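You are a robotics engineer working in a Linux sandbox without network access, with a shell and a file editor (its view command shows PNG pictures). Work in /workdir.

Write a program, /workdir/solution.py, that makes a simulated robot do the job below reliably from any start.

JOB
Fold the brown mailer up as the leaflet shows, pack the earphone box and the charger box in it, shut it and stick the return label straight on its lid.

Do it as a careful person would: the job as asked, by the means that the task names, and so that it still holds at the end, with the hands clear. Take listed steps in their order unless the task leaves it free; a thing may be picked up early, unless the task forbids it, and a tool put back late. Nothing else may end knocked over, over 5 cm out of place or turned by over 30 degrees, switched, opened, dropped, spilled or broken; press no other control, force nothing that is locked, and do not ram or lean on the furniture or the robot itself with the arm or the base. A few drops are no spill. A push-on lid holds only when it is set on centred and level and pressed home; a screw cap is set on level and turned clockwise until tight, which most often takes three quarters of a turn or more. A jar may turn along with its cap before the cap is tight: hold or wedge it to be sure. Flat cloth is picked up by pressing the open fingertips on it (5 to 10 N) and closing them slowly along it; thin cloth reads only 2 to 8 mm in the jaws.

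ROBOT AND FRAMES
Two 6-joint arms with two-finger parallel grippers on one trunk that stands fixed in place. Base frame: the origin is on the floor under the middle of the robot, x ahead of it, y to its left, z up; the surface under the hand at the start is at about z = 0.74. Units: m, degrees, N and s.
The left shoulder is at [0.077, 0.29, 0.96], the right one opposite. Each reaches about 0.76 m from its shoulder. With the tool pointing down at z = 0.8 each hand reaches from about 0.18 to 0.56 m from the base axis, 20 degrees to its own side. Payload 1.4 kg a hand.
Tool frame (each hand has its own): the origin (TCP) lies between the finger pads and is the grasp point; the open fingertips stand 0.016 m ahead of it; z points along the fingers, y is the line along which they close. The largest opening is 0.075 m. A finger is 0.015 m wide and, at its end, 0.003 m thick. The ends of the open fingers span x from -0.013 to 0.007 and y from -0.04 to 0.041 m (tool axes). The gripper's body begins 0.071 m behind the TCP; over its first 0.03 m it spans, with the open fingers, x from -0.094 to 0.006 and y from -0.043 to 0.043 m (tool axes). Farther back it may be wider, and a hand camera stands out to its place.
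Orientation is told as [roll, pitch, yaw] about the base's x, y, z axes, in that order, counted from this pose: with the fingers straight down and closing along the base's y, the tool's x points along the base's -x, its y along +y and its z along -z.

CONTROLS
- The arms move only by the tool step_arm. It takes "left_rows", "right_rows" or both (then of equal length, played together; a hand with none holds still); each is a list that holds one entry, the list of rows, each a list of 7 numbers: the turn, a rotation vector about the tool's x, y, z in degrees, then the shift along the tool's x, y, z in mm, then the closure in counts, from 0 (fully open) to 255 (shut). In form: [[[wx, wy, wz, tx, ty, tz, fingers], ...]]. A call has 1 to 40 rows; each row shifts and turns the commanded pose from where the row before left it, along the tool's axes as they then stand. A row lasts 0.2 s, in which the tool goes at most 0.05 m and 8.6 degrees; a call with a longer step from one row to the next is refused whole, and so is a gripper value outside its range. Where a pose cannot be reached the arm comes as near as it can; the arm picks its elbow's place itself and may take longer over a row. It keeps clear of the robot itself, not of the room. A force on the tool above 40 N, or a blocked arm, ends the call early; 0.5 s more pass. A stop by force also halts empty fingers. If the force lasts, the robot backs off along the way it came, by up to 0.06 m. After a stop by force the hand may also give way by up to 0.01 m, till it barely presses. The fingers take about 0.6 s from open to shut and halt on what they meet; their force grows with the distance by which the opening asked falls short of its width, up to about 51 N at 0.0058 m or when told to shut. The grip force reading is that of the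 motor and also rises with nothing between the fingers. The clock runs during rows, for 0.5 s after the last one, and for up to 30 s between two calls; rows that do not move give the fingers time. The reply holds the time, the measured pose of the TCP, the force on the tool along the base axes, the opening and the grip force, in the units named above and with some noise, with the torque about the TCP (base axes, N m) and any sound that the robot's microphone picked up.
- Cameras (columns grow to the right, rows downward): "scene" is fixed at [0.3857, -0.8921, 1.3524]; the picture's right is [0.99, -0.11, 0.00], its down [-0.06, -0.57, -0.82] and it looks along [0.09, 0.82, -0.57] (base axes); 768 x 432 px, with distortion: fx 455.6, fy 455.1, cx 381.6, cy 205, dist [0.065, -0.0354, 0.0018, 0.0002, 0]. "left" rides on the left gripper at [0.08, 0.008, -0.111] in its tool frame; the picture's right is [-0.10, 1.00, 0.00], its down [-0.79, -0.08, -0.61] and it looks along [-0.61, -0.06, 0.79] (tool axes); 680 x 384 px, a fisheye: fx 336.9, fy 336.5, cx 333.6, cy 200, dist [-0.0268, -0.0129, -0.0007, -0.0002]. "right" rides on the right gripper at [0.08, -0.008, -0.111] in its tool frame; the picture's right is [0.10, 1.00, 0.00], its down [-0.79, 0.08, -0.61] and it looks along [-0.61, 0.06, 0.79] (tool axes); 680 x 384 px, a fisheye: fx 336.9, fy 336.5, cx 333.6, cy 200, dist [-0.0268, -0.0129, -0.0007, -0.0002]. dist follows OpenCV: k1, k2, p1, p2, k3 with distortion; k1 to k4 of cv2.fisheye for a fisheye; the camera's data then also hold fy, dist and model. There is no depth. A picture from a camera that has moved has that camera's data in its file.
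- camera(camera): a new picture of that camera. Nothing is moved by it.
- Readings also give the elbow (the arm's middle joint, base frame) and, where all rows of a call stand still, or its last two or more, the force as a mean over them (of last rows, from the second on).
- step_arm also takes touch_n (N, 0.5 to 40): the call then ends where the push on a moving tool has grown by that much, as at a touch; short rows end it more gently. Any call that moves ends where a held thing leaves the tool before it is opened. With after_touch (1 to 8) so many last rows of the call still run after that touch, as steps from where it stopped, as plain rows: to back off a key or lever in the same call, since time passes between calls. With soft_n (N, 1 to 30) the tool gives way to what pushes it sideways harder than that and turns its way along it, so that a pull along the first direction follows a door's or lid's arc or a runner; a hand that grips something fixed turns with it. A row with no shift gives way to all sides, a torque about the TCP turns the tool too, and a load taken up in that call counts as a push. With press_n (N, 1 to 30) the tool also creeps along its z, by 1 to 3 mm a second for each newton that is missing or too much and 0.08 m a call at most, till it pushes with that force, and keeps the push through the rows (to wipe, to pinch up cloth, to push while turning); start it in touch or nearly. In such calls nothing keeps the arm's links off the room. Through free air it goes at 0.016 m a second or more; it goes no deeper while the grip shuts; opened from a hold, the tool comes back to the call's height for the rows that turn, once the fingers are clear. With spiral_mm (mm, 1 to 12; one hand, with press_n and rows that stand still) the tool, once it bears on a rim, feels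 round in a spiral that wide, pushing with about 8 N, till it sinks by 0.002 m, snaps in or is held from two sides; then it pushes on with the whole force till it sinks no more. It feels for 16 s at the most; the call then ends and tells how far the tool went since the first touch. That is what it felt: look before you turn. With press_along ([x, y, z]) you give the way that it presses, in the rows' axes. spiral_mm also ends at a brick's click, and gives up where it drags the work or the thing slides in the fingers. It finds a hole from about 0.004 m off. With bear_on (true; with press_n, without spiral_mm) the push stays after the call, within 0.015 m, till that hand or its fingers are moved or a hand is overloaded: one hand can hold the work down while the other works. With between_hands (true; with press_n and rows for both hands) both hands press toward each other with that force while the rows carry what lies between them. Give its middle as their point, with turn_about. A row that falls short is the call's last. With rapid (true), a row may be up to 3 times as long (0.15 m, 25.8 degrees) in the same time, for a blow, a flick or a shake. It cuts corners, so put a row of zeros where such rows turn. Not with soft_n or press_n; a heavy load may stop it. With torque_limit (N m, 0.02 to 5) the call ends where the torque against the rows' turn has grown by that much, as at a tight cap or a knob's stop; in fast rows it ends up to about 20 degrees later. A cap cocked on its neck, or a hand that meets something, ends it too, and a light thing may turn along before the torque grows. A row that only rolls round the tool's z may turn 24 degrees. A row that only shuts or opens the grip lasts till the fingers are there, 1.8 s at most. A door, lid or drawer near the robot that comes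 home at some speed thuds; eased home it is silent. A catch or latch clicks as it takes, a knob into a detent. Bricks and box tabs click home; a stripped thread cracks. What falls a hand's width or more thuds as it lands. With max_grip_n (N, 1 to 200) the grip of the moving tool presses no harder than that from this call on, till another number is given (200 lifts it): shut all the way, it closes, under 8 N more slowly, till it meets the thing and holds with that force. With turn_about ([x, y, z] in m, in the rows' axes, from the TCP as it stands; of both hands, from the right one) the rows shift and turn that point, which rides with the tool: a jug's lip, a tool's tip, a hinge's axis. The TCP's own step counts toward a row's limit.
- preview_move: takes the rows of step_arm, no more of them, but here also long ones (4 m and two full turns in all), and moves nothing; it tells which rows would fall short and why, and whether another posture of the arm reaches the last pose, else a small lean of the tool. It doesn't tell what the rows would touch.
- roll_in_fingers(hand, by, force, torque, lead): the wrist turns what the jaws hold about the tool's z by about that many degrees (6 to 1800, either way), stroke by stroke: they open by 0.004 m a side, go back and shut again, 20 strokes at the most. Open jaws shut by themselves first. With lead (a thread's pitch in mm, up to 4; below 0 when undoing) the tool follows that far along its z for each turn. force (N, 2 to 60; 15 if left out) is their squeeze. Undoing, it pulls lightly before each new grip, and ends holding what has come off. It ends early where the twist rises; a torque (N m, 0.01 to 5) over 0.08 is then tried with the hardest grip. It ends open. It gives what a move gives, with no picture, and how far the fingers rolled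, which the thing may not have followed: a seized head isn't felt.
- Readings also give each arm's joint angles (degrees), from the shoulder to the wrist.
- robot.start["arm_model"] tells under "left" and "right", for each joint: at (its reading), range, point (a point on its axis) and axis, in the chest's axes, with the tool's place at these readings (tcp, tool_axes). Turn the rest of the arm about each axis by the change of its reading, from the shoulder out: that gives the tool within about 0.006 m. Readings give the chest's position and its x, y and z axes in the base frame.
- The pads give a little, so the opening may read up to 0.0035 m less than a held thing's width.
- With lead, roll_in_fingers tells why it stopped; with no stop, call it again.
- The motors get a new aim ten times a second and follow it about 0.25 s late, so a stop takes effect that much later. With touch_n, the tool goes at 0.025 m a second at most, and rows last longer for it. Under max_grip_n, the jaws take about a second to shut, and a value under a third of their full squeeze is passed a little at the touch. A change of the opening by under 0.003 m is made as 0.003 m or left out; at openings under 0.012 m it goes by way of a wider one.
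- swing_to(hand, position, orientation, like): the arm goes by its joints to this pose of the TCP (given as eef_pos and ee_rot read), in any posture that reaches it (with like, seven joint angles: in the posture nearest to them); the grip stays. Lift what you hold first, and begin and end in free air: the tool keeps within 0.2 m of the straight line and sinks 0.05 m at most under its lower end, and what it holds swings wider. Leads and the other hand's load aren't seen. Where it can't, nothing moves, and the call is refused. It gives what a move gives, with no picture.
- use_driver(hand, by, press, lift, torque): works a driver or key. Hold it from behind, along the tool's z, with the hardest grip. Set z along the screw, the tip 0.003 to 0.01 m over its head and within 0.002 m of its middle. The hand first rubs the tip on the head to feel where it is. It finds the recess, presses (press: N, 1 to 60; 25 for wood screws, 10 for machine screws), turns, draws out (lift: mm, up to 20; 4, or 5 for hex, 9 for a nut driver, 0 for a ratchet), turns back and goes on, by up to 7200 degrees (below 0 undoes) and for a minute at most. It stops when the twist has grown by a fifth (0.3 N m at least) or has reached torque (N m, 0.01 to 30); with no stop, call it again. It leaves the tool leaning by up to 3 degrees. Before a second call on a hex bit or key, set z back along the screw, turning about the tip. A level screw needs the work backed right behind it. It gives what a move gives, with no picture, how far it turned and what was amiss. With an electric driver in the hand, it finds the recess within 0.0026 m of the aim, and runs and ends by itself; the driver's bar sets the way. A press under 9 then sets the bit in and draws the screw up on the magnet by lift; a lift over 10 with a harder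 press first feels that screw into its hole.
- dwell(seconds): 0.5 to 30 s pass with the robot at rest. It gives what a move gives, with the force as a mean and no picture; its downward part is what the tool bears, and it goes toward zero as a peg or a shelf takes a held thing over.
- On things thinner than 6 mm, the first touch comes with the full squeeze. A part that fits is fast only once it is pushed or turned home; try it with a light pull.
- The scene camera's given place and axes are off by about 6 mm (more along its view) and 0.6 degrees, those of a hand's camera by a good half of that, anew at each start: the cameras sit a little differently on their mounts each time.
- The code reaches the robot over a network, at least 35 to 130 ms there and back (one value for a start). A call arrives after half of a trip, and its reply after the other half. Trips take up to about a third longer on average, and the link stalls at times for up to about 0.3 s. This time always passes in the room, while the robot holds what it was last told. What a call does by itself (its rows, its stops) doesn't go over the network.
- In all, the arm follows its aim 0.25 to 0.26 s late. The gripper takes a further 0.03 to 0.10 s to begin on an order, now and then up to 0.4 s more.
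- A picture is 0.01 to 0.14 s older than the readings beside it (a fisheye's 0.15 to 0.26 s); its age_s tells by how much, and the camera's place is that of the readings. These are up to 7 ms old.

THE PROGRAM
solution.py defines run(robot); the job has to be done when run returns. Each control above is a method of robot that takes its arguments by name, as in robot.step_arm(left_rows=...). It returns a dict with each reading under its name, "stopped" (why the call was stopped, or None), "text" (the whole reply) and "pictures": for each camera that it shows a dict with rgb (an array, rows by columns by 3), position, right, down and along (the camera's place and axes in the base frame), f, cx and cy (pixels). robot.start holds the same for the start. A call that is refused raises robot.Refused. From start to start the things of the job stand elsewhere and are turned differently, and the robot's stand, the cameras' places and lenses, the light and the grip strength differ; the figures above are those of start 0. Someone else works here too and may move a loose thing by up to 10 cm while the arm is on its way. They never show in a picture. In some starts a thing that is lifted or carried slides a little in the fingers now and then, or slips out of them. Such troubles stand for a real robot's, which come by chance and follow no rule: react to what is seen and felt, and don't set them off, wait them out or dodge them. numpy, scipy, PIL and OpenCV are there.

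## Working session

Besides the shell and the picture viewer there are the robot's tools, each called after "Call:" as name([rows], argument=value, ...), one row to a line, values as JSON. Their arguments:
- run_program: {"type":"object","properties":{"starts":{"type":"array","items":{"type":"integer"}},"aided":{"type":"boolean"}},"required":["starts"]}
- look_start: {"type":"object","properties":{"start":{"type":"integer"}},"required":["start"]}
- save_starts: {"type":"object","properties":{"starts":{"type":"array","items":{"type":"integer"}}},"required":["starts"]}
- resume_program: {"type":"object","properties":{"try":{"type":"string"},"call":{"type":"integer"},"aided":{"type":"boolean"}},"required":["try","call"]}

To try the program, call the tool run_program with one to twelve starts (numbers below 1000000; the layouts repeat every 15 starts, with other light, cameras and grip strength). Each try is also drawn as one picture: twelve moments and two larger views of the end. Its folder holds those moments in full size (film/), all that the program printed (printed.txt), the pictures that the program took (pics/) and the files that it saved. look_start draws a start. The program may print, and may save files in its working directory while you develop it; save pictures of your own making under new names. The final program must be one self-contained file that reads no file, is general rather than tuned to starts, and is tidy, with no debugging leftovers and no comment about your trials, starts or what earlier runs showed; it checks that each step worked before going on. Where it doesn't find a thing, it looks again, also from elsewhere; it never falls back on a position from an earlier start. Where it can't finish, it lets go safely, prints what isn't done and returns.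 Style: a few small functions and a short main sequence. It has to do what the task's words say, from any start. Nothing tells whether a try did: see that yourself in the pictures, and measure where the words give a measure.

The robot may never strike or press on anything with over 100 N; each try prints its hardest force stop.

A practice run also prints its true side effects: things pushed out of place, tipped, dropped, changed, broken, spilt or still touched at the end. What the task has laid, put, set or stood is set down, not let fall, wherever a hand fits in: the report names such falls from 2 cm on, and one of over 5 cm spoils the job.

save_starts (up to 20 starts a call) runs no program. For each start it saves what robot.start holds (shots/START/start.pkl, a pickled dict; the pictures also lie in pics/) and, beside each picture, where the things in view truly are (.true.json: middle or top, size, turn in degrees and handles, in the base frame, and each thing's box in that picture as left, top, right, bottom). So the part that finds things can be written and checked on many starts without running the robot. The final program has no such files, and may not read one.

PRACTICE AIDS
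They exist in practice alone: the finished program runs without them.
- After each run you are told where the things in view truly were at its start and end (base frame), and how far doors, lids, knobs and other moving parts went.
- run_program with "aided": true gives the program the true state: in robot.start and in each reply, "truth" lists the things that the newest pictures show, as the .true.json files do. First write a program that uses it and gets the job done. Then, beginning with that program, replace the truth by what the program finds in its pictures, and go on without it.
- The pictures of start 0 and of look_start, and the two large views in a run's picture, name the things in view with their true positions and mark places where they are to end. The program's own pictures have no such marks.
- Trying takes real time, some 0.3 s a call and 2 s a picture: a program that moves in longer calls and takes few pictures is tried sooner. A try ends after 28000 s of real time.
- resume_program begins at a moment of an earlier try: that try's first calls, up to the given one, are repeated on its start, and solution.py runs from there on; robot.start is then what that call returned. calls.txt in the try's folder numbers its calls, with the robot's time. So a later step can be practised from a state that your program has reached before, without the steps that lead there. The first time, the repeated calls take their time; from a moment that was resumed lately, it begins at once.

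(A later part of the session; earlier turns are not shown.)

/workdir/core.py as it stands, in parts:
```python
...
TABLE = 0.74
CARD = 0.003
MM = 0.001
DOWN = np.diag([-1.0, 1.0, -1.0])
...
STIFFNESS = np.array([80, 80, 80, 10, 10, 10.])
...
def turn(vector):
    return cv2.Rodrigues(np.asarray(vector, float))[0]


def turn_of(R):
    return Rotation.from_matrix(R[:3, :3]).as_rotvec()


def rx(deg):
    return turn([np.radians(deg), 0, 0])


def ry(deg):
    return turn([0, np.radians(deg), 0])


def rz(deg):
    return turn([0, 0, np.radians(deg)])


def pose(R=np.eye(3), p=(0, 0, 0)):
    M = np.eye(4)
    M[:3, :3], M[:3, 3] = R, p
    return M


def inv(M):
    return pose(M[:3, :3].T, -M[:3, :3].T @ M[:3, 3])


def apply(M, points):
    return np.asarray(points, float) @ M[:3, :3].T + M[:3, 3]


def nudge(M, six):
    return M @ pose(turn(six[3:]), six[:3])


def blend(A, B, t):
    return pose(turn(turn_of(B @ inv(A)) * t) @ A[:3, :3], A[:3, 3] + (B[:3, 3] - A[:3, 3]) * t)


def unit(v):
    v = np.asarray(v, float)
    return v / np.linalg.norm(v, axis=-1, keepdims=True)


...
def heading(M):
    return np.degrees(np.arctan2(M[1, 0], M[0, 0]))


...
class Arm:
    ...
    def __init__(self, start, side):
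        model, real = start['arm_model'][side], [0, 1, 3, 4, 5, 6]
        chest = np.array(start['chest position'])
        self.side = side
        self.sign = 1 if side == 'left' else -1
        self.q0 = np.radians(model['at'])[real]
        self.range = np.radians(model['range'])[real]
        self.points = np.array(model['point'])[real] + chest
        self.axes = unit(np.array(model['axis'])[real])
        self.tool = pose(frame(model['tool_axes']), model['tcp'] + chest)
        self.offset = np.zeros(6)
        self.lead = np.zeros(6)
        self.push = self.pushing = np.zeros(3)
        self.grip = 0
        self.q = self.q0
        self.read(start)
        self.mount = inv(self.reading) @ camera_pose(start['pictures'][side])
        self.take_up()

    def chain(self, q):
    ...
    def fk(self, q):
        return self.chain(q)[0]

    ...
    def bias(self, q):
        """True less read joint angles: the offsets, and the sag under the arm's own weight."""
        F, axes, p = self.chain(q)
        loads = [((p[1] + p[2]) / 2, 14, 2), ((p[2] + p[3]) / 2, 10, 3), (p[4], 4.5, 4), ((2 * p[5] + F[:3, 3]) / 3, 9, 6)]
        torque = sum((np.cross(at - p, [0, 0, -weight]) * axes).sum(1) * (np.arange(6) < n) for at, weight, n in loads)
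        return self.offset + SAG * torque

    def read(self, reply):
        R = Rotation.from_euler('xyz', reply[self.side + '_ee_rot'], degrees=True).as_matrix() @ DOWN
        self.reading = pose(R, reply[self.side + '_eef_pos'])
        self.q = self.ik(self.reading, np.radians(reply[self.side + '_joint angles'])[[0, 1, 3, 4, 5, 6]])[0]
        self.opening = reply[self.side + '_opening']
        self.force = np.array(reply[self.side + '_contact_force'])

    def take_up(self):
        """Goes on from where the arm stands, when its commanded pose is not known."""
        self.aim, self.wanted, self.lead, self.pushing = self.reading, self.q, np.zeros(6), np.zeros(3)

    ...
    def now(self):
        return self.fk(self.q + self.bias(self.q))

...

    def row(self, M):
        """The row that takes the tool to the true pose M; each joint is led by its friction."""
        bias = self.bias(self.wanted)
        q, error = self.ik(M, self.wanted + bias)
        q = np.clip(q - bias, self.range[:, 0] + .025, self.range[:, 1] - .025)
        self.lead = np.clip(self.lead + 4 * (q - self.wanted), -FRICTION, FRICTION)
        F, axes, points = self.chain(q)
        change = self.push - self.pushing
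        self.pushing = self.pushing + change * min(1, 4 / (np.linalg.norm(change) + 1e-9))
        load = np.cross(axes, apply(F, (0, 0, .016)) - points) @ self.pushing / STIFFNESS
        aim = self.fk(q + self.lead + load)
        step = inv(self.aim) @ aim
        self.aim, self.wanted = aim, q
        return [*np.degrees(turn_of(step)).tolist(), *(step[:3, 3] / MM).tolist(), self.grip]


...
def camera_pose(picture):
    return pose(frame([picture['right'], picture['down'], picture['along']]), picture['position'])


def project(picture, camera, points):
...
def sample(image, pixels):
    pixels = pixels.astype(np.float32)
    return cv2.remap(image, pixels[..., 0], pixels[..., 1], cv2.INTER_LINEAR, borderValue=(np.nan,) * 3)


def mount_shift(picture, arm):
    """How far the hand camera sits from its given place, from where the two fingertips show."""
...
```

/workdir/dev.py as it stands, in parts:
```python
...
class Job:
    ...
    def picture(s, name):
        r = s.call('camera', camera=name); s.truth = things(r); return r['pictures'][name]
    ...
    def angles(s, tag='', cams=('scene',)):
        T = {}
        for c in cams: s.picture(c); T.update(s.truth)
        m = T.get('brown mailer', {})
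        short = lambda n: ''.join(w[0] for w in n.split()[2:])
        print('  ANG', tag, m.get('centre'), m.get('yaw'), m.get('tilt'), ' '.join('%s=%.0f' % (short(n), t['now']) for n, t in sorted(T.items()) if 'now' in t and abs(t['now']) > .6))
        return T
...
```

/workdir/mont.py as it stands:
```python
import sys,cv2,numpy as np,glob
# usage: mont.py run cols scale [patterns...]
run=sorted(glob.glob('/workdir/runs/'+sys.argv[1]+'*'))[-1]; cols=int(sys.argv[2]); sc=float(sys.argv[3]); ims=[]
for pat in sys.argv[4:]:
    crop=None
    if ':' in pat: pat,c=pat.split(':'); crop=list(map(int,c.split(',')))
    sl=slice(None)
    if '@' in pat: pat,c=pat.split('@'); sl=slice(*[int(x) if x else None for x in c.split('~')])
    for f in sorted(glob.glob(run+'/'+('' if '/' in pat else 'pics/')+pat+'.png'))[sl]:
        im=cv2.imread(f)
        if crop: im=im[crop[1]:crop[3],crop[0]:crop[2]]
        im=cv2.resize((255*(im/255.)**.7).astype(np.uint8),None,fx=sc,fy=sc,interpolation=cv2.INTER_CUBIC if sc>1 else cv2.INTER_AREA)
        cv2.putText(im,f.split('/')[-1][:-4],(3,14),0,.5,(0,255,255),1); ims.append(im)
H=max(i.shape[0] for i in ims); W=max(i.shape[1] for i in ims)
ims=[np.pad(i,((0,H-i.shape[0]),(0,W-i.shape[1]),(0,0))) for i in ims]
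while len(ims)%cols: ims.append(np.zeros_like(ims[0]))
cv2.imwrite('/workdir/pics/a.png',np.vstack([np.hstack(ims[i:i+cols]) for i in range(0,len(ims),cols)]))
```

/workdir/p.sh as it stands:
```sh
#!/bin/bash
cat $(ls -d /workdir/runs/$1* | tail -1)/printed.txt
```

View /workdir/pics/a.png

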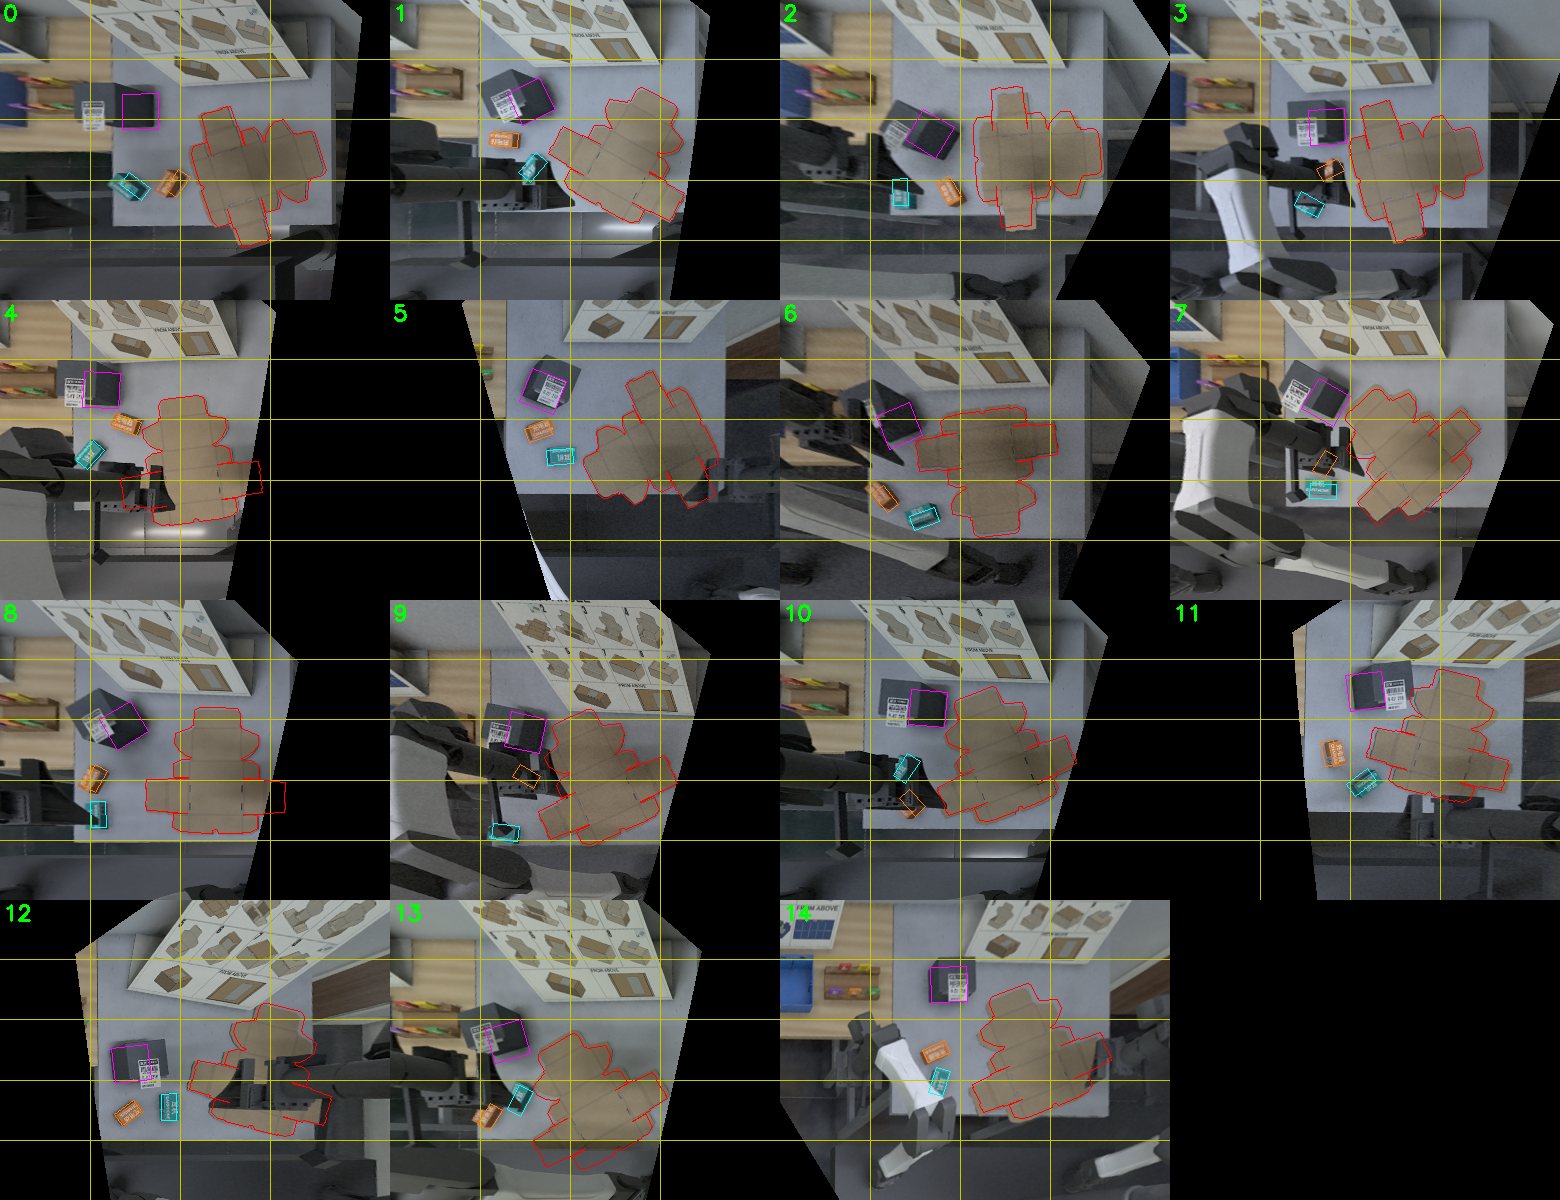

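```bash
cd /workdir
cat > model.py <<'E'
from core import *

# ---------------------------------------------------------------- the mailer
# Its frame: X to the right, Y from the front wall to the lid, Z up from the table; lengths in mm.


def both_halves(half):
    return half + [(-x, y) for x, y in half[::-1] if x]


def make_panels():
    """Each panel of the flat blank: its parent, the way it extends, its crease's place, its outline."""
    panels = {
        'base': (None, (0, 0), 0, both_halves([(93.3, -56.5), (93.3, 56.5)])),
        'front': ('base', (0, -1), 56.5, both_halves([(0, -112.5), (7, -115.5), (10, -123), (90, -123), (90, -56.5)])),
        'back': ('base', (0, 1), 56.5, both_halves([(90, 56.5), (90, 123.5)])),
        'lid': ('back', (0, 1), 123.5, both_halves([(82.5, 123.5), (82.5, 233.5)])),
        'flap': ('lid', (0, 1), 233.5, both_halves([(77, 233.5), (77, 275), (74, 285), (67, 292), (57, 294.5)]))}
    ear = [(90, 59.5), (138, 59.5), (141, 62.5), (141, 105.5), (116, 120), (90, 120.5)]
    inner = [(167.1, 53.5), (230.5, 50.7), (230.5, 40), (233.5, 39), (233.5, 21), (230.5, 20)]
    for side, sign in (('right', 1), ('left', -1)):
        for name, parent, crease, outline in (
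                ('front ear', 'front', 90, [(x, -y) for x, y in ear]),
                ('back ear', 'back', 90, ear),
                ('outer', 'base', 93.3, [(93.3, -58), (160.3, -57.7), (160.3, 57.7), (93.3, 58)]),
                ('top', side + ' outer', 160.3, [(160.3, -53.5), (167.1, -53.5), (167.1, 53.5), (160.3, 53.5)]),
                ('inner', side + ' top', 167.1, inner + [(x, -y) for x, y in inner[::-1]]),
                ('wing', 'lid', 82.3, [(82.3, 127), (102, 133.3), (122, 150), (139, 173), (139, 206), (82.3, 226)])):
            panels[side + ' ' + name] = (parent, (sign, 0), crease, [(sign * x, y) for x, y in outline])
    return panels


def make_rim():
    """Points along all outlines: the panel's number, the point, and the outline's direction there."""
    owner, points, along = [], [], []
    for number, (*_, outline) in enumerate(PANELS.values()):
        for a, b in zip(np.array(outline), np.roll(outline, -1, 0)):
            count = int(np.ceil(np.linalg.norm(b - a) / 5))
            for t in (np.arange(count) + .5) / count:
                owner.append(number)
                points.append([*(a + (b - a) * t) * MM, 0])
                along.append([*unit(b - a), 0])
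    return np.array(owner), np.array(points), np.array(along)


PANELS = make_panels()
OWNER, RIM, ALONG = make_rim()


def fold(angles):
    """Where each panel goes when the creases stand at these angles."""
    places = {}
    for name, (parent, way, crease, _) in PANELS.items():
        R = turn(np.radians(angles.get(name, 0)) * np.array([way[1], -way[0], 0]))
        point = np.array([way[0] * crease * MM, way[1] * crease * MM, CARD / 2])
        places[name] = places.get(parent, np.eye(4)) @ pose(R, point - R @ point)
    return places


def carry(angles, owner, points):
    M = np.array(list(fold(angles).values()))[owner]
    return np.einsum('nij,nj->ni', M[:, :3, :3], points) + M[:, :3, 3]


def silhouette(picture, camera, angles):
    """The rim points that bound the mailer in the picture: owners, flat points, pixels and outward normals."""
    owner, points = np.r_[OWNER, OWNER], np.r_[RIM, RIM + (0, 0, CARD)]
    pixels = project(picture, camera, carry(angles, owner, points))
    ahead = project(picture, camera, carry(angles, owner, points + np.r_[ALONG, ALONG] * MM))
    normals = unit(ahead - pixels + 1e-9)[:, ::-1] * (1, -1)
    zoom = 2
    mask = np.zeros(np.array(picture['rgb'].shape[:2]) * zoom, np.uint8)
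    for number in range(len(PANELS)):
        low, high = np.rint(pixels[owner == number] * zoom * 8).clip(-1e5, 1e5).astype(np.int32).reshape(2, -1, 2)
        for polygon in (low, high, (low + high) // 2):
            cv2.fillPoly(mask, [polygon], 1, shift=3)
        for a, b in zip(low, high):
            cv2.line(mask, a, b, 1, 1, shift=3)
    mask = cv2.morphologyEx(mask, cv2.MORPH_CLOSE, np.ones((9, 9))).astype(np.float32)
    across = sample(mask, (pixels[:, None] + normals[:, None] * np.array([-4, -1.2, 1.2, 4])[:, None]) * zoom)
    normals *= np.where(across[:, :1] > across[:, 3:], 1, -1)
    keep = (np.minimum(across[:, :2].sum(1), across[:, 2:].sum(1)) < .3) & (np.abs(across[:, 0] - across[:, 3]) > .9)
    keep &= ((pixels - np.roll(pixels, len(RIM), 0)) * normals).sum(1) >= 0
    return owner[keep], points[keep], pixels[keep], normals[keep]


def colours(picture):
    """How brown each pixel is, and how bright."""
    rgb = cv2.GaussianBlur(picture['rgb'].astype(np.float32), (0, 0), .7)
    return (rgb[..., 0] - rgb[..., 2]) / (rgb.sum(2) + 15), rgb.mean(2)


def card_edges(brown, bright, pixels, normals, reach):
    """How far along each normal the card ends, and whether such an end was found."""
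    steps = np.arange(-reach - 3, reach + 3.01, .5)
    line = pixels[:, None] + normals[:, None] * steps[:, None]
    w, v = sample(brown, line), sample(bright, line)
    drop = np.nan_to_num(w[:, 4:-8] - w[:, 8:-4]) * (v[:, 12:] > .5 * v[:, :-12]) * (w[:, :-12] > .04) * (w[:, 12:] < .03)
    i, k = np.arange(len(pixels)), drop.argmax(1).clip(1, drop.shape[1] - 2)
    a, b, c = drop[i, k - 1], drop[i, k], drop[i, k + 1]
    return steps[6:-6][k] + .25 * (a - c) / np.minimum(a - 2 * b + c, -1e-6), (b > .04) & (b >= np.maximum(a, c))


def track(picture, camera, angles, loose=None, reaches=(20, 12, 8, 5, 4, 4), sway=(.02, .05)):
    """Fits the camera's pose in the mailer's frame, and the loose creases, to the card's edges in the picture."""
    brown, bright = colours(picture)
    names = list(loose or {})
    spread = np.array([sway[0]] * 3 + [sway[1]] * 3 + [np.radians(loose[name]) for name in names])
    x = np.zeros(len(spread))

    def state(x):
        return nudge(camera, x[:6]), {**angles, **{n: angles.get(n, 0) + np.degrees(a) for n, a in zip(names, x[6:])}}

    for reach in reaches:
        owner, points, pixels, normals = silhouette(picture, *state(x))
        if len(owner) < 20:
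            return camera, angles, 0
        shift, found = card_edges(brown, bright, pixels, normals, reach)
        target = pixels + normals * shift[:, None]

        def miss(x):
            C, A = state(x)
            return ((project(picture, C, carry(A, owner, points)) - target) * normals).sum(1)

        J = np.array([miss(x + 1e-5 * e) for e in np.eye(len(x))]).T / 1e-5 - miss(x)[:, None] / 1e-5
        prior = np.diag((max(1, reach / 3) / spread) ** 2)
        for _ in range(4):
            r = miss(x)
            weight = found / (1 + (r / max(.7, reach / 5)) ** 2)
            x = x - np.linalg.solve(J.T @ (J * weight[:, None]) + prior, J.T @ (weight * r) + prior @ x)
    track.info = owner, pixels, normals, found, miss(x)
    return (*state(x), int((found & (np.abs(miss(x)) < 1)).sum()))
E
cat > tt.py <<'E'
from model import *
import lib,glob,time,json
def load(f):
    d=json.load(open(f[:-4]+'.json')); d['rgb']=cv2.imread(f)[...,::-1].copy(); return d
def draw(p,C,A,scale=1):
    im=(255*(p['rgb'][...,::-1]/255.)**.7).astype(np.uint8); im=cv2.resize(im,None,fx=scale,fy=scale)
    for z in (CARD/2,):
        for q in project(p,C,carry(A,OWNER,RIM+[0,0,z])): cv2.circle(im,tuple(np.rint((q+.5)*scale).clip(-1e4,1e4).astype(int).tolist()),0,(255,255,0),-1)
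    if hasattr(track,'info'):
        o,px,n,f,r=track.info
        for q,ff,rr in zip(px,f,r): cv2.circle(im,tuple(np.rint((q+.5)*scale).astype(int).tolist()),1,(0,255,0) if ff and abs(rr)<1 else (0,0,255),-1)
    return im
if __name__=='__main__':
    fs=sorted(glob.glob('runs/015*/pics/*right.png')); print(fs); print(open(fs[0][:-4]+'.json').read())
    ims=[]
    for f,a in ((fs[-1],77),(fs[3],30)):
        p=load(f); box=pose(rz(-83),[.382,-.038,TABLE]); t=time.time()
        C,A,n=track(p,inv(box)@camera_pose(p),{'right inner':a-10},{'right inner':20},reaches=(40,30,20,12,8,5,4,4)); print(A,n,time.time()-t)
        ims.append(draw(p,C,A,1))
    cv2.imwrite('pics/a.png',np.hstack(ims))
E
python3 tt.py; python3 -c "
import pickle;s=pickle.load(open('/workdir/shots/8/start.pkl','rb'));print(s['arm_model']['right']);
import json;print(json.load(open('/workdir/shots/8/pics/000_scene.true.json'))['things'][0])"
```

```text
['runs/015_start4/pics/052_right.png', 'runs/015_start4/pics/054_right.png', 'runs/015_start4/pics/056_right.png', 'runs/015_start4/pics/059_right.png', 'runs/015_start4/pics/061_right.png', 'runs/015_start4/pics/064_right.png', 'runs/015_start4/pics/066_right.png', 'runs/015_start4/pics/069_right.png', 'runs/015_start4/pics/071_right.png', 'runs/015_start4/pics/074_right.png', 'runs/015_start4/pics/076_right.png', 'runs/015_start4/pics/079_right.png', 'runs/015_start4/pics/081_right.png']
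{"position": [0.3286, -0.3199, 0.8758], "right": [-0.2482, 0.8147, 0.524], "down": [0.7888, -0.1439, 0.5975], "along": [0.5622, 0.5617, -0.607], "f": 336.9, "cx": 333.6, "cy": 200.0, "fy": 336.5, "dist": [-0.0268, -0.0129, -0.0007, -0.0002], "model": "fisheye", "age_s": 0.174}
{'right inner': np.float64(82.7477947123302)} 180 0.16149067878723145
{'right inner': np.float64(32.87543881288492)} 185 0.1534876823425293
{'at': [40.76, 10.45, 0.0, 85.45, 83.85, 90.48, 40.41], 'range': [[-148.0, 173.0], [-88.0, 118.0], [0.0, 0.0], [2.0, 175.0], [-88.0, 88.0], [2.0, 178.0], [-118.0, 118.0]], 'point': [[0.06, -0.3, -0.0409], [0.0751, -0.2869, 0.0], [0.0751, -0.2869, 0.0], [0.1114, -0.2556, 0.2596], [0.3007, -0.0925, 0.2941], [0.3308, -0.0665, 0.2203], [0.3012, -0.0924, 0.1848]], 'axis': [[0.0, 0.0, 1.0], [-0.653, 0.7574, 0.0], [0.0, 0.0, 0.0], [-0.653, 0.7574, 0.0], [-0.653, 0.7574, 0.0], [-0.7574, -0.653, -0.0043], [0.0087, -0.0035, -1.0]], 'slides': [False, False, False, False, False, False, False], 'tcp': [0.2584, -0.0932, 0.0534], 'tool_axes': [[-0.9999, -0.0062, -0.0087], [-0.0062, 1.0, -0.0036], [0.0087, -0.0035, -1.0]]}
{'name': 'brown mailer', 'centre': [0.346, -0.119, 0.741], 'size': [0.186, 0.113, 0.003], 'yaw': -91.0, 'tilt': 0, 'foot_top_z': [0.74, 0.743], 'box': [317, 283, 417, 387]}
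```

View /workdir/pics/a.png

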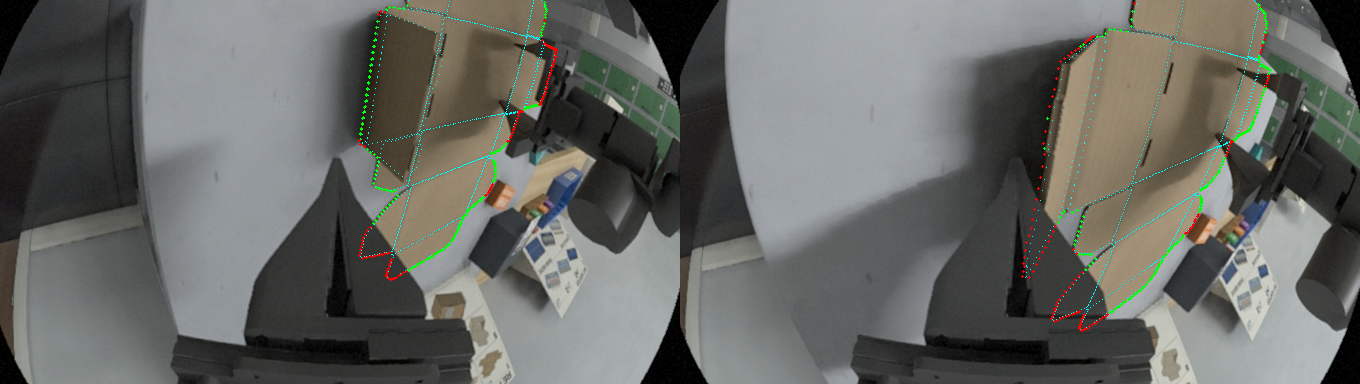

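```bash
cd /workdir; cat > job.py <<'E'
from model import *

NATURAL = rz(90) @ DOWN
OPEN, SHUT = 0, 255


class Hand(Arm):
    """An arm that works at the mailer. In the places given to it, +X is the mailer's side that is its own."""

    def __init__(self, start, side):
        super().__init__(start, side)
        self.flip = np.diag([-self.sign, 1, 1.])
        self.box = np.eye(4)

    def at(self, x, y, z, yaw=0, pitch=0, lean=0, finger=0, push=(0, 0, 0)):
        """A waypoint: a fingertip at (x, y, z) mm, the wrist pitched to the front and leaning outward."""
        R = ry(lean) @ rx(pitch) @ rz(yaw) @ NATURAL
        p = (np.array([x, y, z]) - R @ (5, -finger, 16)) * MM
        M = pose(self.flip @ R @ np.diag([1, -self.sign, 1]), self.flip @ p)
        return self.box @ M, self.box[:3, :3] @ self.flip @ push

    def tip(self, finger=0, M=None):
        M = self.now if M is None else M
        return self.flip @ apply(inv(self.box) @ M, (.005, self.sign * finger * MM, .016)) / MM

    def route(self, waypoints, speed, spin):
        steps, (A, a) = [], (self.goal, self.push)
        for B, b in waypoints:
            count = int(np.ceil(max(np.linalg.norm(B[:3, 3] - A[:3, 3]) / MM / speed, np.linalg.norm(b - a) / 4,
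                                    np.degrees(np.linalg.norm(turn_of(B @ inv(A)))) / spin, 1)))
            steps += [(blend(A, B, t), a + (b - a) * t) for t in np.arange(1, count + 1) / count]
            A, a = B, b
        return steps

    def stay(self, push=None):
        return self.goal, self.push if push is None else self.box[:3, :3] @ self.flip @ push


def arc(angle):
    """The unit vectors along and across a panel that is folded by this angle: (outward, up) each."""
    c, s = np.cos(np.radians(angle)), np.sin(np.radians(angle))
    return np.array([c, s]), np.array([-s, c])


class Job:
    def __init__(self, robot):
        self.robot = robot
        self.left, self.right = Hand(robot.start, 'left'), Hand(robot.start, 'right')
        self.angles = {}

    def call(self, name, **arguments):
        reply = getattr(self.robot, name)(**arguments)
        if 't' in reply:
            self.reply = reply
            self.left.read(reply)
            self.right.read(reply)
        return reply

    def move(self, paths, speed=30, spin=5., **options):
        """Takes each hand along its waypoints, together; tells whether they got through."""
        steps = {hand: hand.route(waypoints, speed, spin) for hand, waypoints in paths.items()}
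        count = max(map(len, steps.values()))
        for first in range(0, count, 40):
            rows = {hand.side + '_rows': [[hand.row(*path[min(i, len(path) - 1)]) for i in range(first, min(first + 40, count))]]
                    for hand, path in steps.items()}
            reply = self.call('step_arm', **rows, **options)
            if reply['stopped'] or 'out of reach' in reply['text']:
                for hand in (self.left, self.right) if reply['stopped'] else paths:
                    hand.take_up()
                return False
        return True

    def go(self, hand, *waypoints, grip=None, **options):
        if grip is not None:
            hand.grip = grip
        return self.move({hand: waypoints}, **options)

    def picture(self, name):
        return self.call('camera', camera=name)['pictures'][name]

    def look(self, hand, loose=None, reaches=(20, 12, 8, 5, 4, 4)):
        """Finds the mailer anew, as this hand has to reach for it, and measures the loose creases."""
        self.go(hand, hand.stay())
        picture, camera = self.picture(hand.side), hand.now @ hand.mount
        seen, angles, count = track(picture, inv(hand.box) @ camera, self.angles, loose, reaches)
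        if count < 50:
            return False
        R, tip = rz(heading(camera @ inv(seen))), apply(hand.now, (0, 0, .016))
        hand.box = pose(R, tip - R @ apply(seen @ inv(camera), tip))
        self.angles = angles
        return True
E
python3 - <<'E'
s=open('/workdir/core.py').read()
s=s.replace('''    def row(self, M):
        """The row that takes the tool to the true pose M; each joint is led by its friction."""''','''    def row(self, M, push):
        """The row that takes the tool to the true pose M, pushing with that force; each joint is led by its friction."""''')
s=s.replace("""        change = self.push - self.pushing
        self.pushing = self.pushing + change * min(1, 4 / (np.linalg.norm(change) + 1e-9))
        load = np.cross(axes, apply(F, (0, 0, .016)) - points) @ self.pushing / STIFFNESS
""","""        load = np.cross(axes, apply(F, (0, 0, .016)) - points) @ push / STIFFNESS
""")
s=s.replace("self.aim, self.wanted = aim, q","self.aim, self.wanted, self.push = aim, q, push")
s=s.replace("self.aim, self.wanted, self.lead, self.pushing =","self.aim, self.wanted, self.lead, self.push =")
s=s.replace("        self.push = self.pushing = np.zeros(3)\n","").replace("        self.lead = np.zeros(6)\n        self.grip","        self.grip")
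open('/workdir/core.py','w').write(s)
E
cat > dev.py <<'E'
# development helpers (never part of the final program)
import pickle, os, time, glob
from job import *
import job, model
np.set_printoptions(precision=1, suppress=True, linewidth=170)
def things(r): return {t['name']: t for t in r.get('truth', [])}
NAMES={'front wall':'front','back wall':'back','lid':'lid','tuck flap':'flap'}
def short(n):
    n=n.replace('brown mailer ','')
    return NAMES.get(n) or n.replace(' wall top',' top').replace(' wall','').replace('lid wing','wing')
class Dev(Job):
    calls=0; true={}; quiet=False
    def call(s, name, **kw):
        r = Job.call(s,name,**kw); s.calls += 1
        if 't' in r:
            odd = [l for l in r['text'].split('\n') if not l.startswith(('left_', 'right_', 'chest', 't:','stops so far')) and 'allow' not in l]
            if odd: print('  NOTE', s.calls, r['t'], odd)
        if name=='camera':
            s.truth=things(r); s.true={**s.true,**{short(n):t['now'] for n,t in s.truth.items() if 'now' in t}}; s.pic=r['pictures'][kw['camera']]
        return r
    def look(s,hand,loose=None,**kw):
        old=hand.tip(); ok=Job.look(s,hand,loose,**kw)
        o,px,n,f,r=track.info
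        print('look',s.calls,hand.side,ok,(f&(abs(r)<1)).sum(),'/',len(f),'moved',hand.tip()-old,'yaw %.1f'%heading(hand.box),' '.join('%s %.0f(%.0f)'%(k,s.angles.get(k,0),s.true.get(k,-99)) for k in loose or {}))
        import tt; cv2.imwrite('look_%03d.jpg'%s.calls,tt.draw(s.pic,inv(hand.box)@hand.now@hand.mount,s.angles))
        return ok
    def check(s,paths,tag=''):
        import copy; rows={}; n=max(map(len,paths.values()))
        for h,w in paths.items():
            g=copy.copy(h); w=list(w)+[w[-1]]*(n-len(w)); rows[h.side+'_rows']=[[g.row(*x) for x in w]]
        try: t=s.robot.preview_move(**rows)['text']
        except Exception as e: t=str(e)
        s.calls+=1; print('check',tag,t[:300].replace('\n',' | '))
    def tell(s, hand, tag='', finger=0):
        print('%-8s' % tag, s.calls, hand.side[0], 'tip', hand.tip(finger), 'goal', hand.tip(finger,hand.goal), 'F', hand.flip@hand.box[:3, :3].T @ hand.force, 'op %.1f' % (hand.opening * 1000))
    def ang(s, tag='', cams=('scene',), use=False):
        T = {}
        for c in cams: s.picture(c); T.update(s.truth)
        m = T.get('brown mailer', {}); fresh={short(n) for n in T}
        print('  ANG', tag, s.calls, m.get('centre'), m.get('yaw'), m.get('tilt'), ' '.join('%s=%.0f%s' % (n.replace('right ','R').replace('left ','L'), a, '' if n in fresh else '?') for n, a in sorted(s.true.items()) if abs(a) > 1))
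        if use: s.angles=dict(s.true)
        return T
    def save(s, name):
        r = s.call('dwell', seconds=.5); robot = s.robot; s.robot = None; s.stage = name; s.pic=None
        pickle.dump(s, open('/workdir/state/%s.pkl' % key(r), 'wb')); s.robot = robot
        print('CHECKPOINT', name, 'call', s.calls, 't', r['t'])
    def calibrate(s, arm, views):
        seen, shifts = [], []; blank=arm.box
        for M in views:
            s.go(arm, *[(M,np.zeros(3))]*3); p = s.picture(arm.side)
            X, _, n = track(p, inv(blank) @ arm.now @ arm.mount, {}, reaches=(40, 30, 30, 20, 12, 8, 5, 4, 4))
            shifts.append(mount_shift(p, arm))
            if n > 60: seen.append((arm.q, blank @ X))
        arm.mount[:3, 3] += np.median(shifts, 0); sag = [arm.bias(q) - arm.offset for q, _ in seen]
        def res(x):
            o = []
            for (q, C), g in zip(seen, sag):
                E = inv(C) @ arm.fk(q + g + x[:6]) @ nudge(arm.mount, x[6:])
                o += [*(apply(E, [0, 0, .2]) - [0, 0, .2]) * 1000, *np.degrees(turn_of(E)) * 3]
            return np.r_[o, x[:6] / .05, x[6:9] / .0007, x[9:] / .005]
        f = least_squares(res, np.zeros(12), loss='soft_l1'); arm.offset = f.x[:6]; arm.mount = nudge(arm.mount, f.x[6:])
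        print('cal', arm.side, len(seen), np.degrees(arm.offset), np.median(shifts, 0) * 1000, 'rms', np.sqrt((f.fun[:-12] ** 2).mean()))
def key(r): return '%.1f_%.4f_%.4f' % (r['t'], r['left_eef_pos'][0], r['right_eef_pos'][1])
def begin(robot,cls=Dev):
    if robot.start['t'] == 0: return cls(robot)
    me = np.array(key(robot.start).split('_'), float)
    f = min(glob.glob('/workdir/state/*.pkl'), key=lambda f: np.abs((np.array(f.split('/')[-1][:-4].split('_'), float) - me) * [.01, 1, 1]).sum())
    print('resume', f, me); s = pickle.load(open(f, 'rb')); s.robot = robot; s.left.read(robot.start); s.right.read(robot.start); s.reply=robot.start
    return s
def look_at(arm, target, height, yaw, pitch=0):
    R = rz(yaw) @ ry(pitch) @ DOWN; d = R @ [-.45, 0, .89]
    return pose(R, np.array(target) - d * (height / -d[2]) - R @ arm.mount[:3, 3])
Z3=np.zeros(3)
def aided_setup(s):
    m = things(s.robot.start)['brown mailer']; s.left.box=s.right.box = pose(rz(m['yaw']), [*m['centre'][:2], TABLE]); c = s.left.box[:3, 3]
    s.go(s.left, (pose(rz(0) @ DOWN, [.28, .3, .96]),Z3))
    for arm in (s.right, s.left):
        g = -arm.sign
        s.calibrate(arm, [look_at(arm, c + [.03, -g * .04, 0], .3, g * 10), look_at(arm, c + [0, -g * .03, 0], .22, g * 70, -15), look_at(arm, c + [.06, -g * .05, 0], .2, -g * 20, -10)])
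        s.go(arm, (pose(DOWN, [.3, -g * .3, .93]),Z3))
E
rm state/*
cat > solution.py <<'E'
import sys; sys.path.insert(0,'/workdir')
from dev import *
def run(robot):
    s=begin(robot); L,R=s.left,s.right
    aided_setup(s); s.save('cal')
    # previews for the front wall
    for hx,hy,hl in ((20,25,0),(20,25,20),(40,25,30)):
        for wx,wp in ((0,10),(20,10),(40,25)):
            s.check({L:[L.at(hx,hy,60,yaw=90,lean=hl),L.at(hx,hy,3,yaw=90,lean=hl)],
                     R:[R.at(wx,-130,60,yaw=90,pitch=wp),R.at(wx,-125,0,yaw=90,pitch=wp),R.at(wx,-103,47,yaw=90,pitch=wp),R.at(wx,-90,58,yaw=90,pitch=wp),R.at(wx,-56,58,yaw=90,pitch=wp),R.at(wx,-20,45,yaw=90,pitch=wp),R.at(wx,0,18,yaw=90,pitch=wp)]},str((hx,hy,hl,wx,wp)))
    for wx,wp,wl in ((40,10,0),(60,25,0),(60,25,20),(0,25,20),(0,35,0)):
        s.check({R:[R.at(wx,-130,60,yaw=90,pitch=wp,lean=wl),R.at(wx,-125,0,yaw=90,pitch=wp,lean=wl)]},str((wx,wp,wl)))
E
```

```text
(no output)
```

Call:
run_program(starts=[8], aided=true)

```text
start 8: the program ran to its end; ended at 33 s after 30 calls; force stops 0; side effects: none; picture: runs/016_start8/film.png
truly, at the start (base frame, m): brown mailer middle [0.346, -0.119, 0.741], turned -91.0 degrees; earphone box middle [0.285, 0.273, 0.749], turned 2.0 degrees; brown mailer inside top [0.35, -0.119, 0.743], turned -91.0 degrees; charger box middle [0.406, 0.283, 0.75], turned -30.0 degrees; return label middle [0.547, 0.166, 0.815], turned -59.0 degrees; brown mailer left inner wall middle [0.348, 0.081, 0.741], turned to 0.0 degrees (shut 90.0, open 0.0); brown mailer front wall middle [0.256, -0.118, 0.741], turned to 0.0 degrees (shut 90.0, open 0.0); brown mailer left wall top middle [0.348, 0.045, 0.741], turned to 0.0 degrees (shut 90.0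, open 0.0); brown mailer left front ear middle [0.259, -0.003, 0.741], turned to -0.0 degrees (shut 90.0, open 0.0); brown mailer left outer wall middle [0.347, 0.008, 0.741], turned to -0.0 degrees (shut 90.0, open 0.0); brown mailer right front ear middle [0.257, -0.233, 0.741], turned to -0.0 degrees (shut 90.0, open 0.0); label feeder middle [0.582, 0.187, 0.777], turned -59.0 degrees; brown mailer right outer wall middle [0.345, -0.246, 0.741], turned to -0.0 degrees (shut 90.0, open 0.0); brown mailer back wall middle [0.436, -0.12, 0.741], turned to -0.0 degrees (shut 90.0, open 0.0); brown mailer left back ear middle [0.436, -0.005, 0.741], turned to 0.0 degrees (shut 90.0, open 0.0); brown mailer right wall top middle [0.345, -0.283, 0.741], turned to 0.0 degrees (shut 90.0, open 0.0)
truly, at the end (base frame, m): brown mailer middle [0.346, -0.119, 0.741], turned -91.0 degrees; earphone box middle [0.285, 0.273, 0.749], turned 2.0 degrees; brown mailer inside top [0.35, -0.119, 0.743], turned -91.0 degrees; charger box middle [0.406, 0.283, 0.75], turned -30.0 degrees; return label middle [0.547, 0.166, 0.815], turned -59.0 degrees; brown mailer right inner wall middle [0.344, -0.319, 0.741], turned to 0.0 degrees (shut 90.0, open 0.0); brown mailer right wall top middle [0.345, -0.283, 0.741], turned to 0.0 degrees (shut 90.0, open 0.0); brown mailer right outer wall middle [0.345, -0.246, 0.741], turned to -0.0 degrees (shut 90.0, open 0.0); brown mailer right front ear middle [0.257, -0.233, 0.741], turned to -0.0 degrees (shut 90.0, open 0.0); brown mailer right back ear middle [0.434, -0.235, 0.741], turned to 0.0 degrees (shut 90.0, open 0.0); brown mailer front wall middle [0.256, -0.118, 0.741], turned to 0.0 degrees (shut 90.0, open 0.0); brown mailer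 left inner wall middle [0.348, 0.081, 0.741], turned to 0.0 degrees (shut 90.0, open 0.0); brown mailer back wall middle [0.436, -0.12, 0.741], turned to -0.0 degrees (shut 90.0, open 0.0); brown mailer right lid wing middle [0.524, -0.227, 0.741], turned to 0.0 degrees (shut 90.0, open 0.0); brown mailer left wall top middle [0.348, 0.045, 0.741], turned to 0.0 degrees (shut 90.0, open 0.0); label feeder middle [0.582, 0.187, 0.777], turned -59.0 degrees
truly, parts that move: brown mailer left inner wall turns from 90 (shut) to 0 (open) degrees: 0 at the start, 0 to 0 on the way, 0 at the end; brown mailer front wall turns from 90 (shut) to 0 (open) degrees: 0 at the start, 0 to 0 on the way, 0 at the end; brown mailer left wall top turns from 90 (shut) to 0 (open) degrees: 0 at the start, 0 to 0 on the way, 0 at the end; brown mailer left front ear turns from 90 (shut) to 0 (open) degrees: -0 at the start, -0 to -0 on the way, -0 at the end; brown mailer left outer wall turns from 90 (shut) to 0 (open) degrees: -0 at the start, -0 to -0 on the way, -0 at the end; brown mailer right front ear turns from 90 (shut) to 0 (open) degrees: -0 at the start, -0 to -0 on the way, -0 at the end; brown mailer right outer wall turns from 90 (shut) to 0 (open) degrees: -0 at the start, -0 to -0 on the way, -0 at the end; brown mailer back wall turns from 90 (shut) to 0 (open) degrees: -0 at the start, -0 to -0 on the way, -0 at the end
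 by 0.027 m and 11.0 degrees; another
check (20, 25, 0, 40, 25) right hand would fall short: row 1, 2, 3, 4, 5, 6, 7 (row 1: the arm would meet the robot's body; short by 0.042 m and 18.0 degrees; another posture of the arm reaches the last pose)
check (20, 25, 20, 0, 10) right hand would fall short: row 1, 2, 3, 5, 6, 7 (row 1: the arm would meet the robot's body; short by 0.029 m and 11.0 degrees; another posture of the arm reaches the last pose)
check (20, 25, 20, 20, 10) right hand would fall short: row 1, 2, 3, 4, 5, 6, 7 (row 1: the arm would meet the robot's body; short by 0.027 m and 11.0 degrees; another posture of the arm reaches the last pose)
check (20, 25, 20, 40, 25) right hand would fall short: row 1, 2, 3, 4, 6, 7 (row 1: the arm would meet the robot's body; short by 0.042 m and 18.0 degrees; another posture of the arm reaches the last pose)
check (40, 25, 30, 0, 10) right hand would fall short: row 1, 2, 3, 5, 6, 7 (row 1: the arm would meet the robot's body; short by 0.029 m and 11.0 degrees; another posture of the arm reaches the last pose)
check (40, 25, 30, 20, 10) right hand would fall short: row 1, 2, 3, 5, 6, 7 (row 1: the arm would meet the robot's body; short by 0.027 m and 11.0 degrees; another posture of the arm reaches the last pose)
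check (40, 25, 30, 40, 25) right hand would fall short: row 1, 2, 3, 4, 6, 7 (row 1: the arm would meet the robot's body; short by 0.042 m and 18.0 degrees; another posture of the arm reaches the last pose)
check (40, 10, 0) right hand would fall short: row 1, 2 (row 1: the arm would meet the robot's body; short by 0.021 m and 9.0 degrees; no clear posture reaches the last pose from here; it does with the tool turned by [-20.0, 22.0, -5.0] degrees about the base axes)
check (60, 25, 0) right hand would fall short: row 1, 2 (row 1: the arm would meet the robot's body; short by 0.039 m and 18.0 degrees; no clear posture reaches the last pose from here)
check (60, 25, 20) right hand would fall short: row 1, 2 (row 1: the arm would meet the robot's body; short by 0.039 m and 17.0 degrees; no clear posture reaches the last pose from here)
check (0, 25, 20) right hand would fall short: row 1, 2 (row 1: the arm would meet the robot's body; short by 0.048 m and 18.0 degrees; no clear posture reaches the last pose from here)
check (0, 35, 0) right hand would fall short: row 1, 2 (row 1: the arm would meet the robot's body; short by 0.067 m and 26.0 degrees; no clear posture reaches the last pose from here)
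```

```bash
cd /workdir; ./p.sh | cut -c1-260 | head -8; python3 mont.py 016 2 1 'film/11*' '*left@0~1' ; ls runs/016*/film
```

```text
cal right 3 [-0.2 -3.3  2.1 -3.1 -2.3 -1.2] [ 3.9 -2.6 -4.4] rms 1.3073497492448223
cal left 3 [ 0.7 -1.1  0.3 -1.7  0.4 -1.4] [-2.  -1.4 -0.8] rms 0.5640480052772825
CHECKPOINT cal call 16 t 31.4
check (20, 25, 0, 0, 10) left hand would fall short: row 2 (row 2: the arm would meet the other arm; short by 0.034 m and 0.0 degrees; another posture of the arm reaches the last pose) | right hand would fall short: row 1, 2 (row 1: the arm would meet the robo
check (20, 25, 0, 20, 10) left hand would fall short: row 2 (row 2: the arm would meet the other arm; short by 0.034 m and 0.0 degrees; another posture of the arm reaches the last pose) | right hand would fall short: row 1, 2, 3, 4, 5, 6, 7 (row 1: the arm wou
check (20, 25, 0, 40, 25) right hand would fall short: row 1, 2, 3, 4, 5, 6, 7 (row 1: the arm would meet the robot's body; short by 0.042 m and 18.0 degrees; another posture of the arm reaches the last pose)
check (20, 25, 20, 0, 10) right hand would fall short: row 1, 2, 3, 5, 6, 7 (row 1: the arm would meet the robot's body; short by 0.029 m and 11.0 degrees; another posture of the arm reaches the last pose)
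check (20, 25, 20, 20, 10) right hand would fall short: row 1, 2, 3, 4, 5, 6, 7 (row 1: the arm would meet the robot's body; short by 0.027 m and 11.0 degrees; another posture of the arm reaches the last pose)
00_0s.png
01_7s.png
02_7s.png
03_12s.png
04_12s.png
05_18s.png
06_18s.png
07_27s.png
08_27s.png
09_32s.png
10_32s.png
11_33s.png
```

View /workdir/pics/a.png

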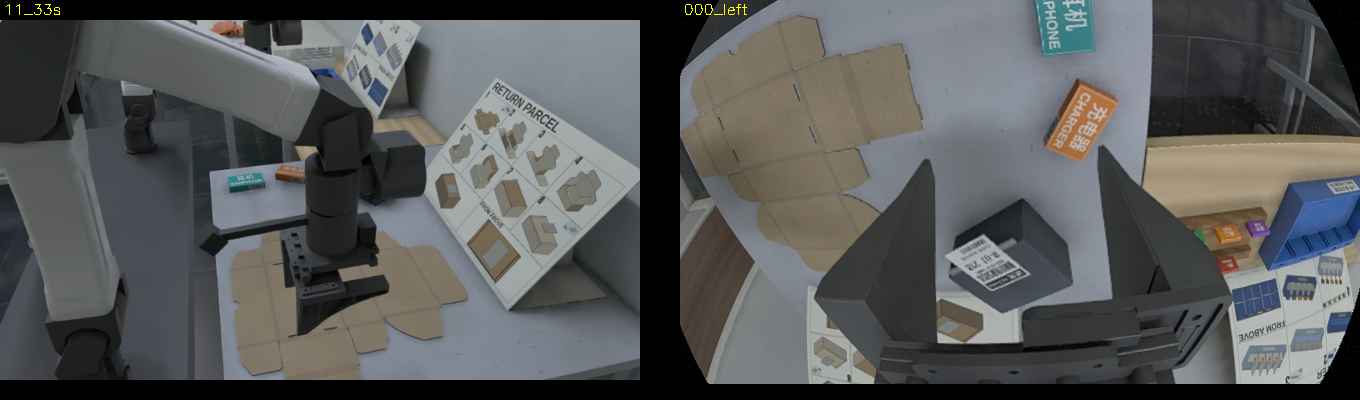

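```bash
cd /workdir; cat > solution.py <<'E'
import sys; sys.path.insert(0,'/workdir')
from dev import *
import copy,re
def first(s,paths):
    rows={}; n=max(map(len,paths.values()))
    for h,w in paths.items():
        g=copy.copy(h); w=list(w)+[w[-1]]*(n-len(w)); rows[h.side+'_rows']=[[g.row(*x) for x in w]]
    try: t=s.robot.preview_move(**rows)['text']
    except Exception as e: return None,str(e)[:50]
    m=re.findall(r'short: row (\d+).*?\(row \d+: (.*?);',t)
    return (min(int(a) for a,b in m)-1,m[0][1][-14:]) if m else (None,'')
def run(robot):
    s=begin(robot); L,R=s.left,s.right
    for X,Z in ((30,0),(130,0),(30,60),(30,160)):
        out=[]
        for o in ((0,0,0),(0,25,0),(0,-25,0),(0,0,40),(90,0,0),(90,20,0),(90,0,35),(150,0,0),(150,20,0)):
            ys=np.arange(30,-166,-5)
            k,why=first(s,{R:[R.at(X,y,Z,*o) for y in ys]}); out.append('%s:%s%s'%(o,'-' if k is None else 346+ys[k],'' if 'body' in why else why))
        print('body',X,Z,*out)
    for lg,lo in ((0,(0,0,0)),(0,(0,30,0)),(0,(90,0,0)),(0,(90,0,30)),(255,(0,0,35))):
        out=[]; L.grip=lg
        for ro in ((0,0,0),(0,0,20),(0,0,40),(90,0,0),(90,0,30)):
            xs=np.arange(240,-40,-8); R.grip=0 if ro==(0,0,0) else 255
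            k,why=first(s,{R:[R.at(x,0,10,*ro) for x in xs],L:[L.at(50,0,3,*lo)]}); out.append('%s:%s%s'%(ro,'-' if k is None else 50+xs[k],'' if 'other' in why else why))
        print('hands X',lo,*out)
    for lo in ((90,0,0),(90,0,30),(90,-20,20),(0,0,30)):
        out=[]; L.grip=0
        for ro in ((90,0,0),(90,0,30),(90,20,30),(150,10,0)):
            ys=np.arange(-70,100,5); R.grip=255
            k,why=first(s,{R:[R.at(0,y,30,*ro) for y in ys],L:[L.at(30,110,3,*lo)]}); out.append('%s:%s%s'%(ro,'-' if k is None else 110-ys[k],'' if 'other' in why else why))
        print('hands Y',lo,*out)
E
```

```text
(no output)
```

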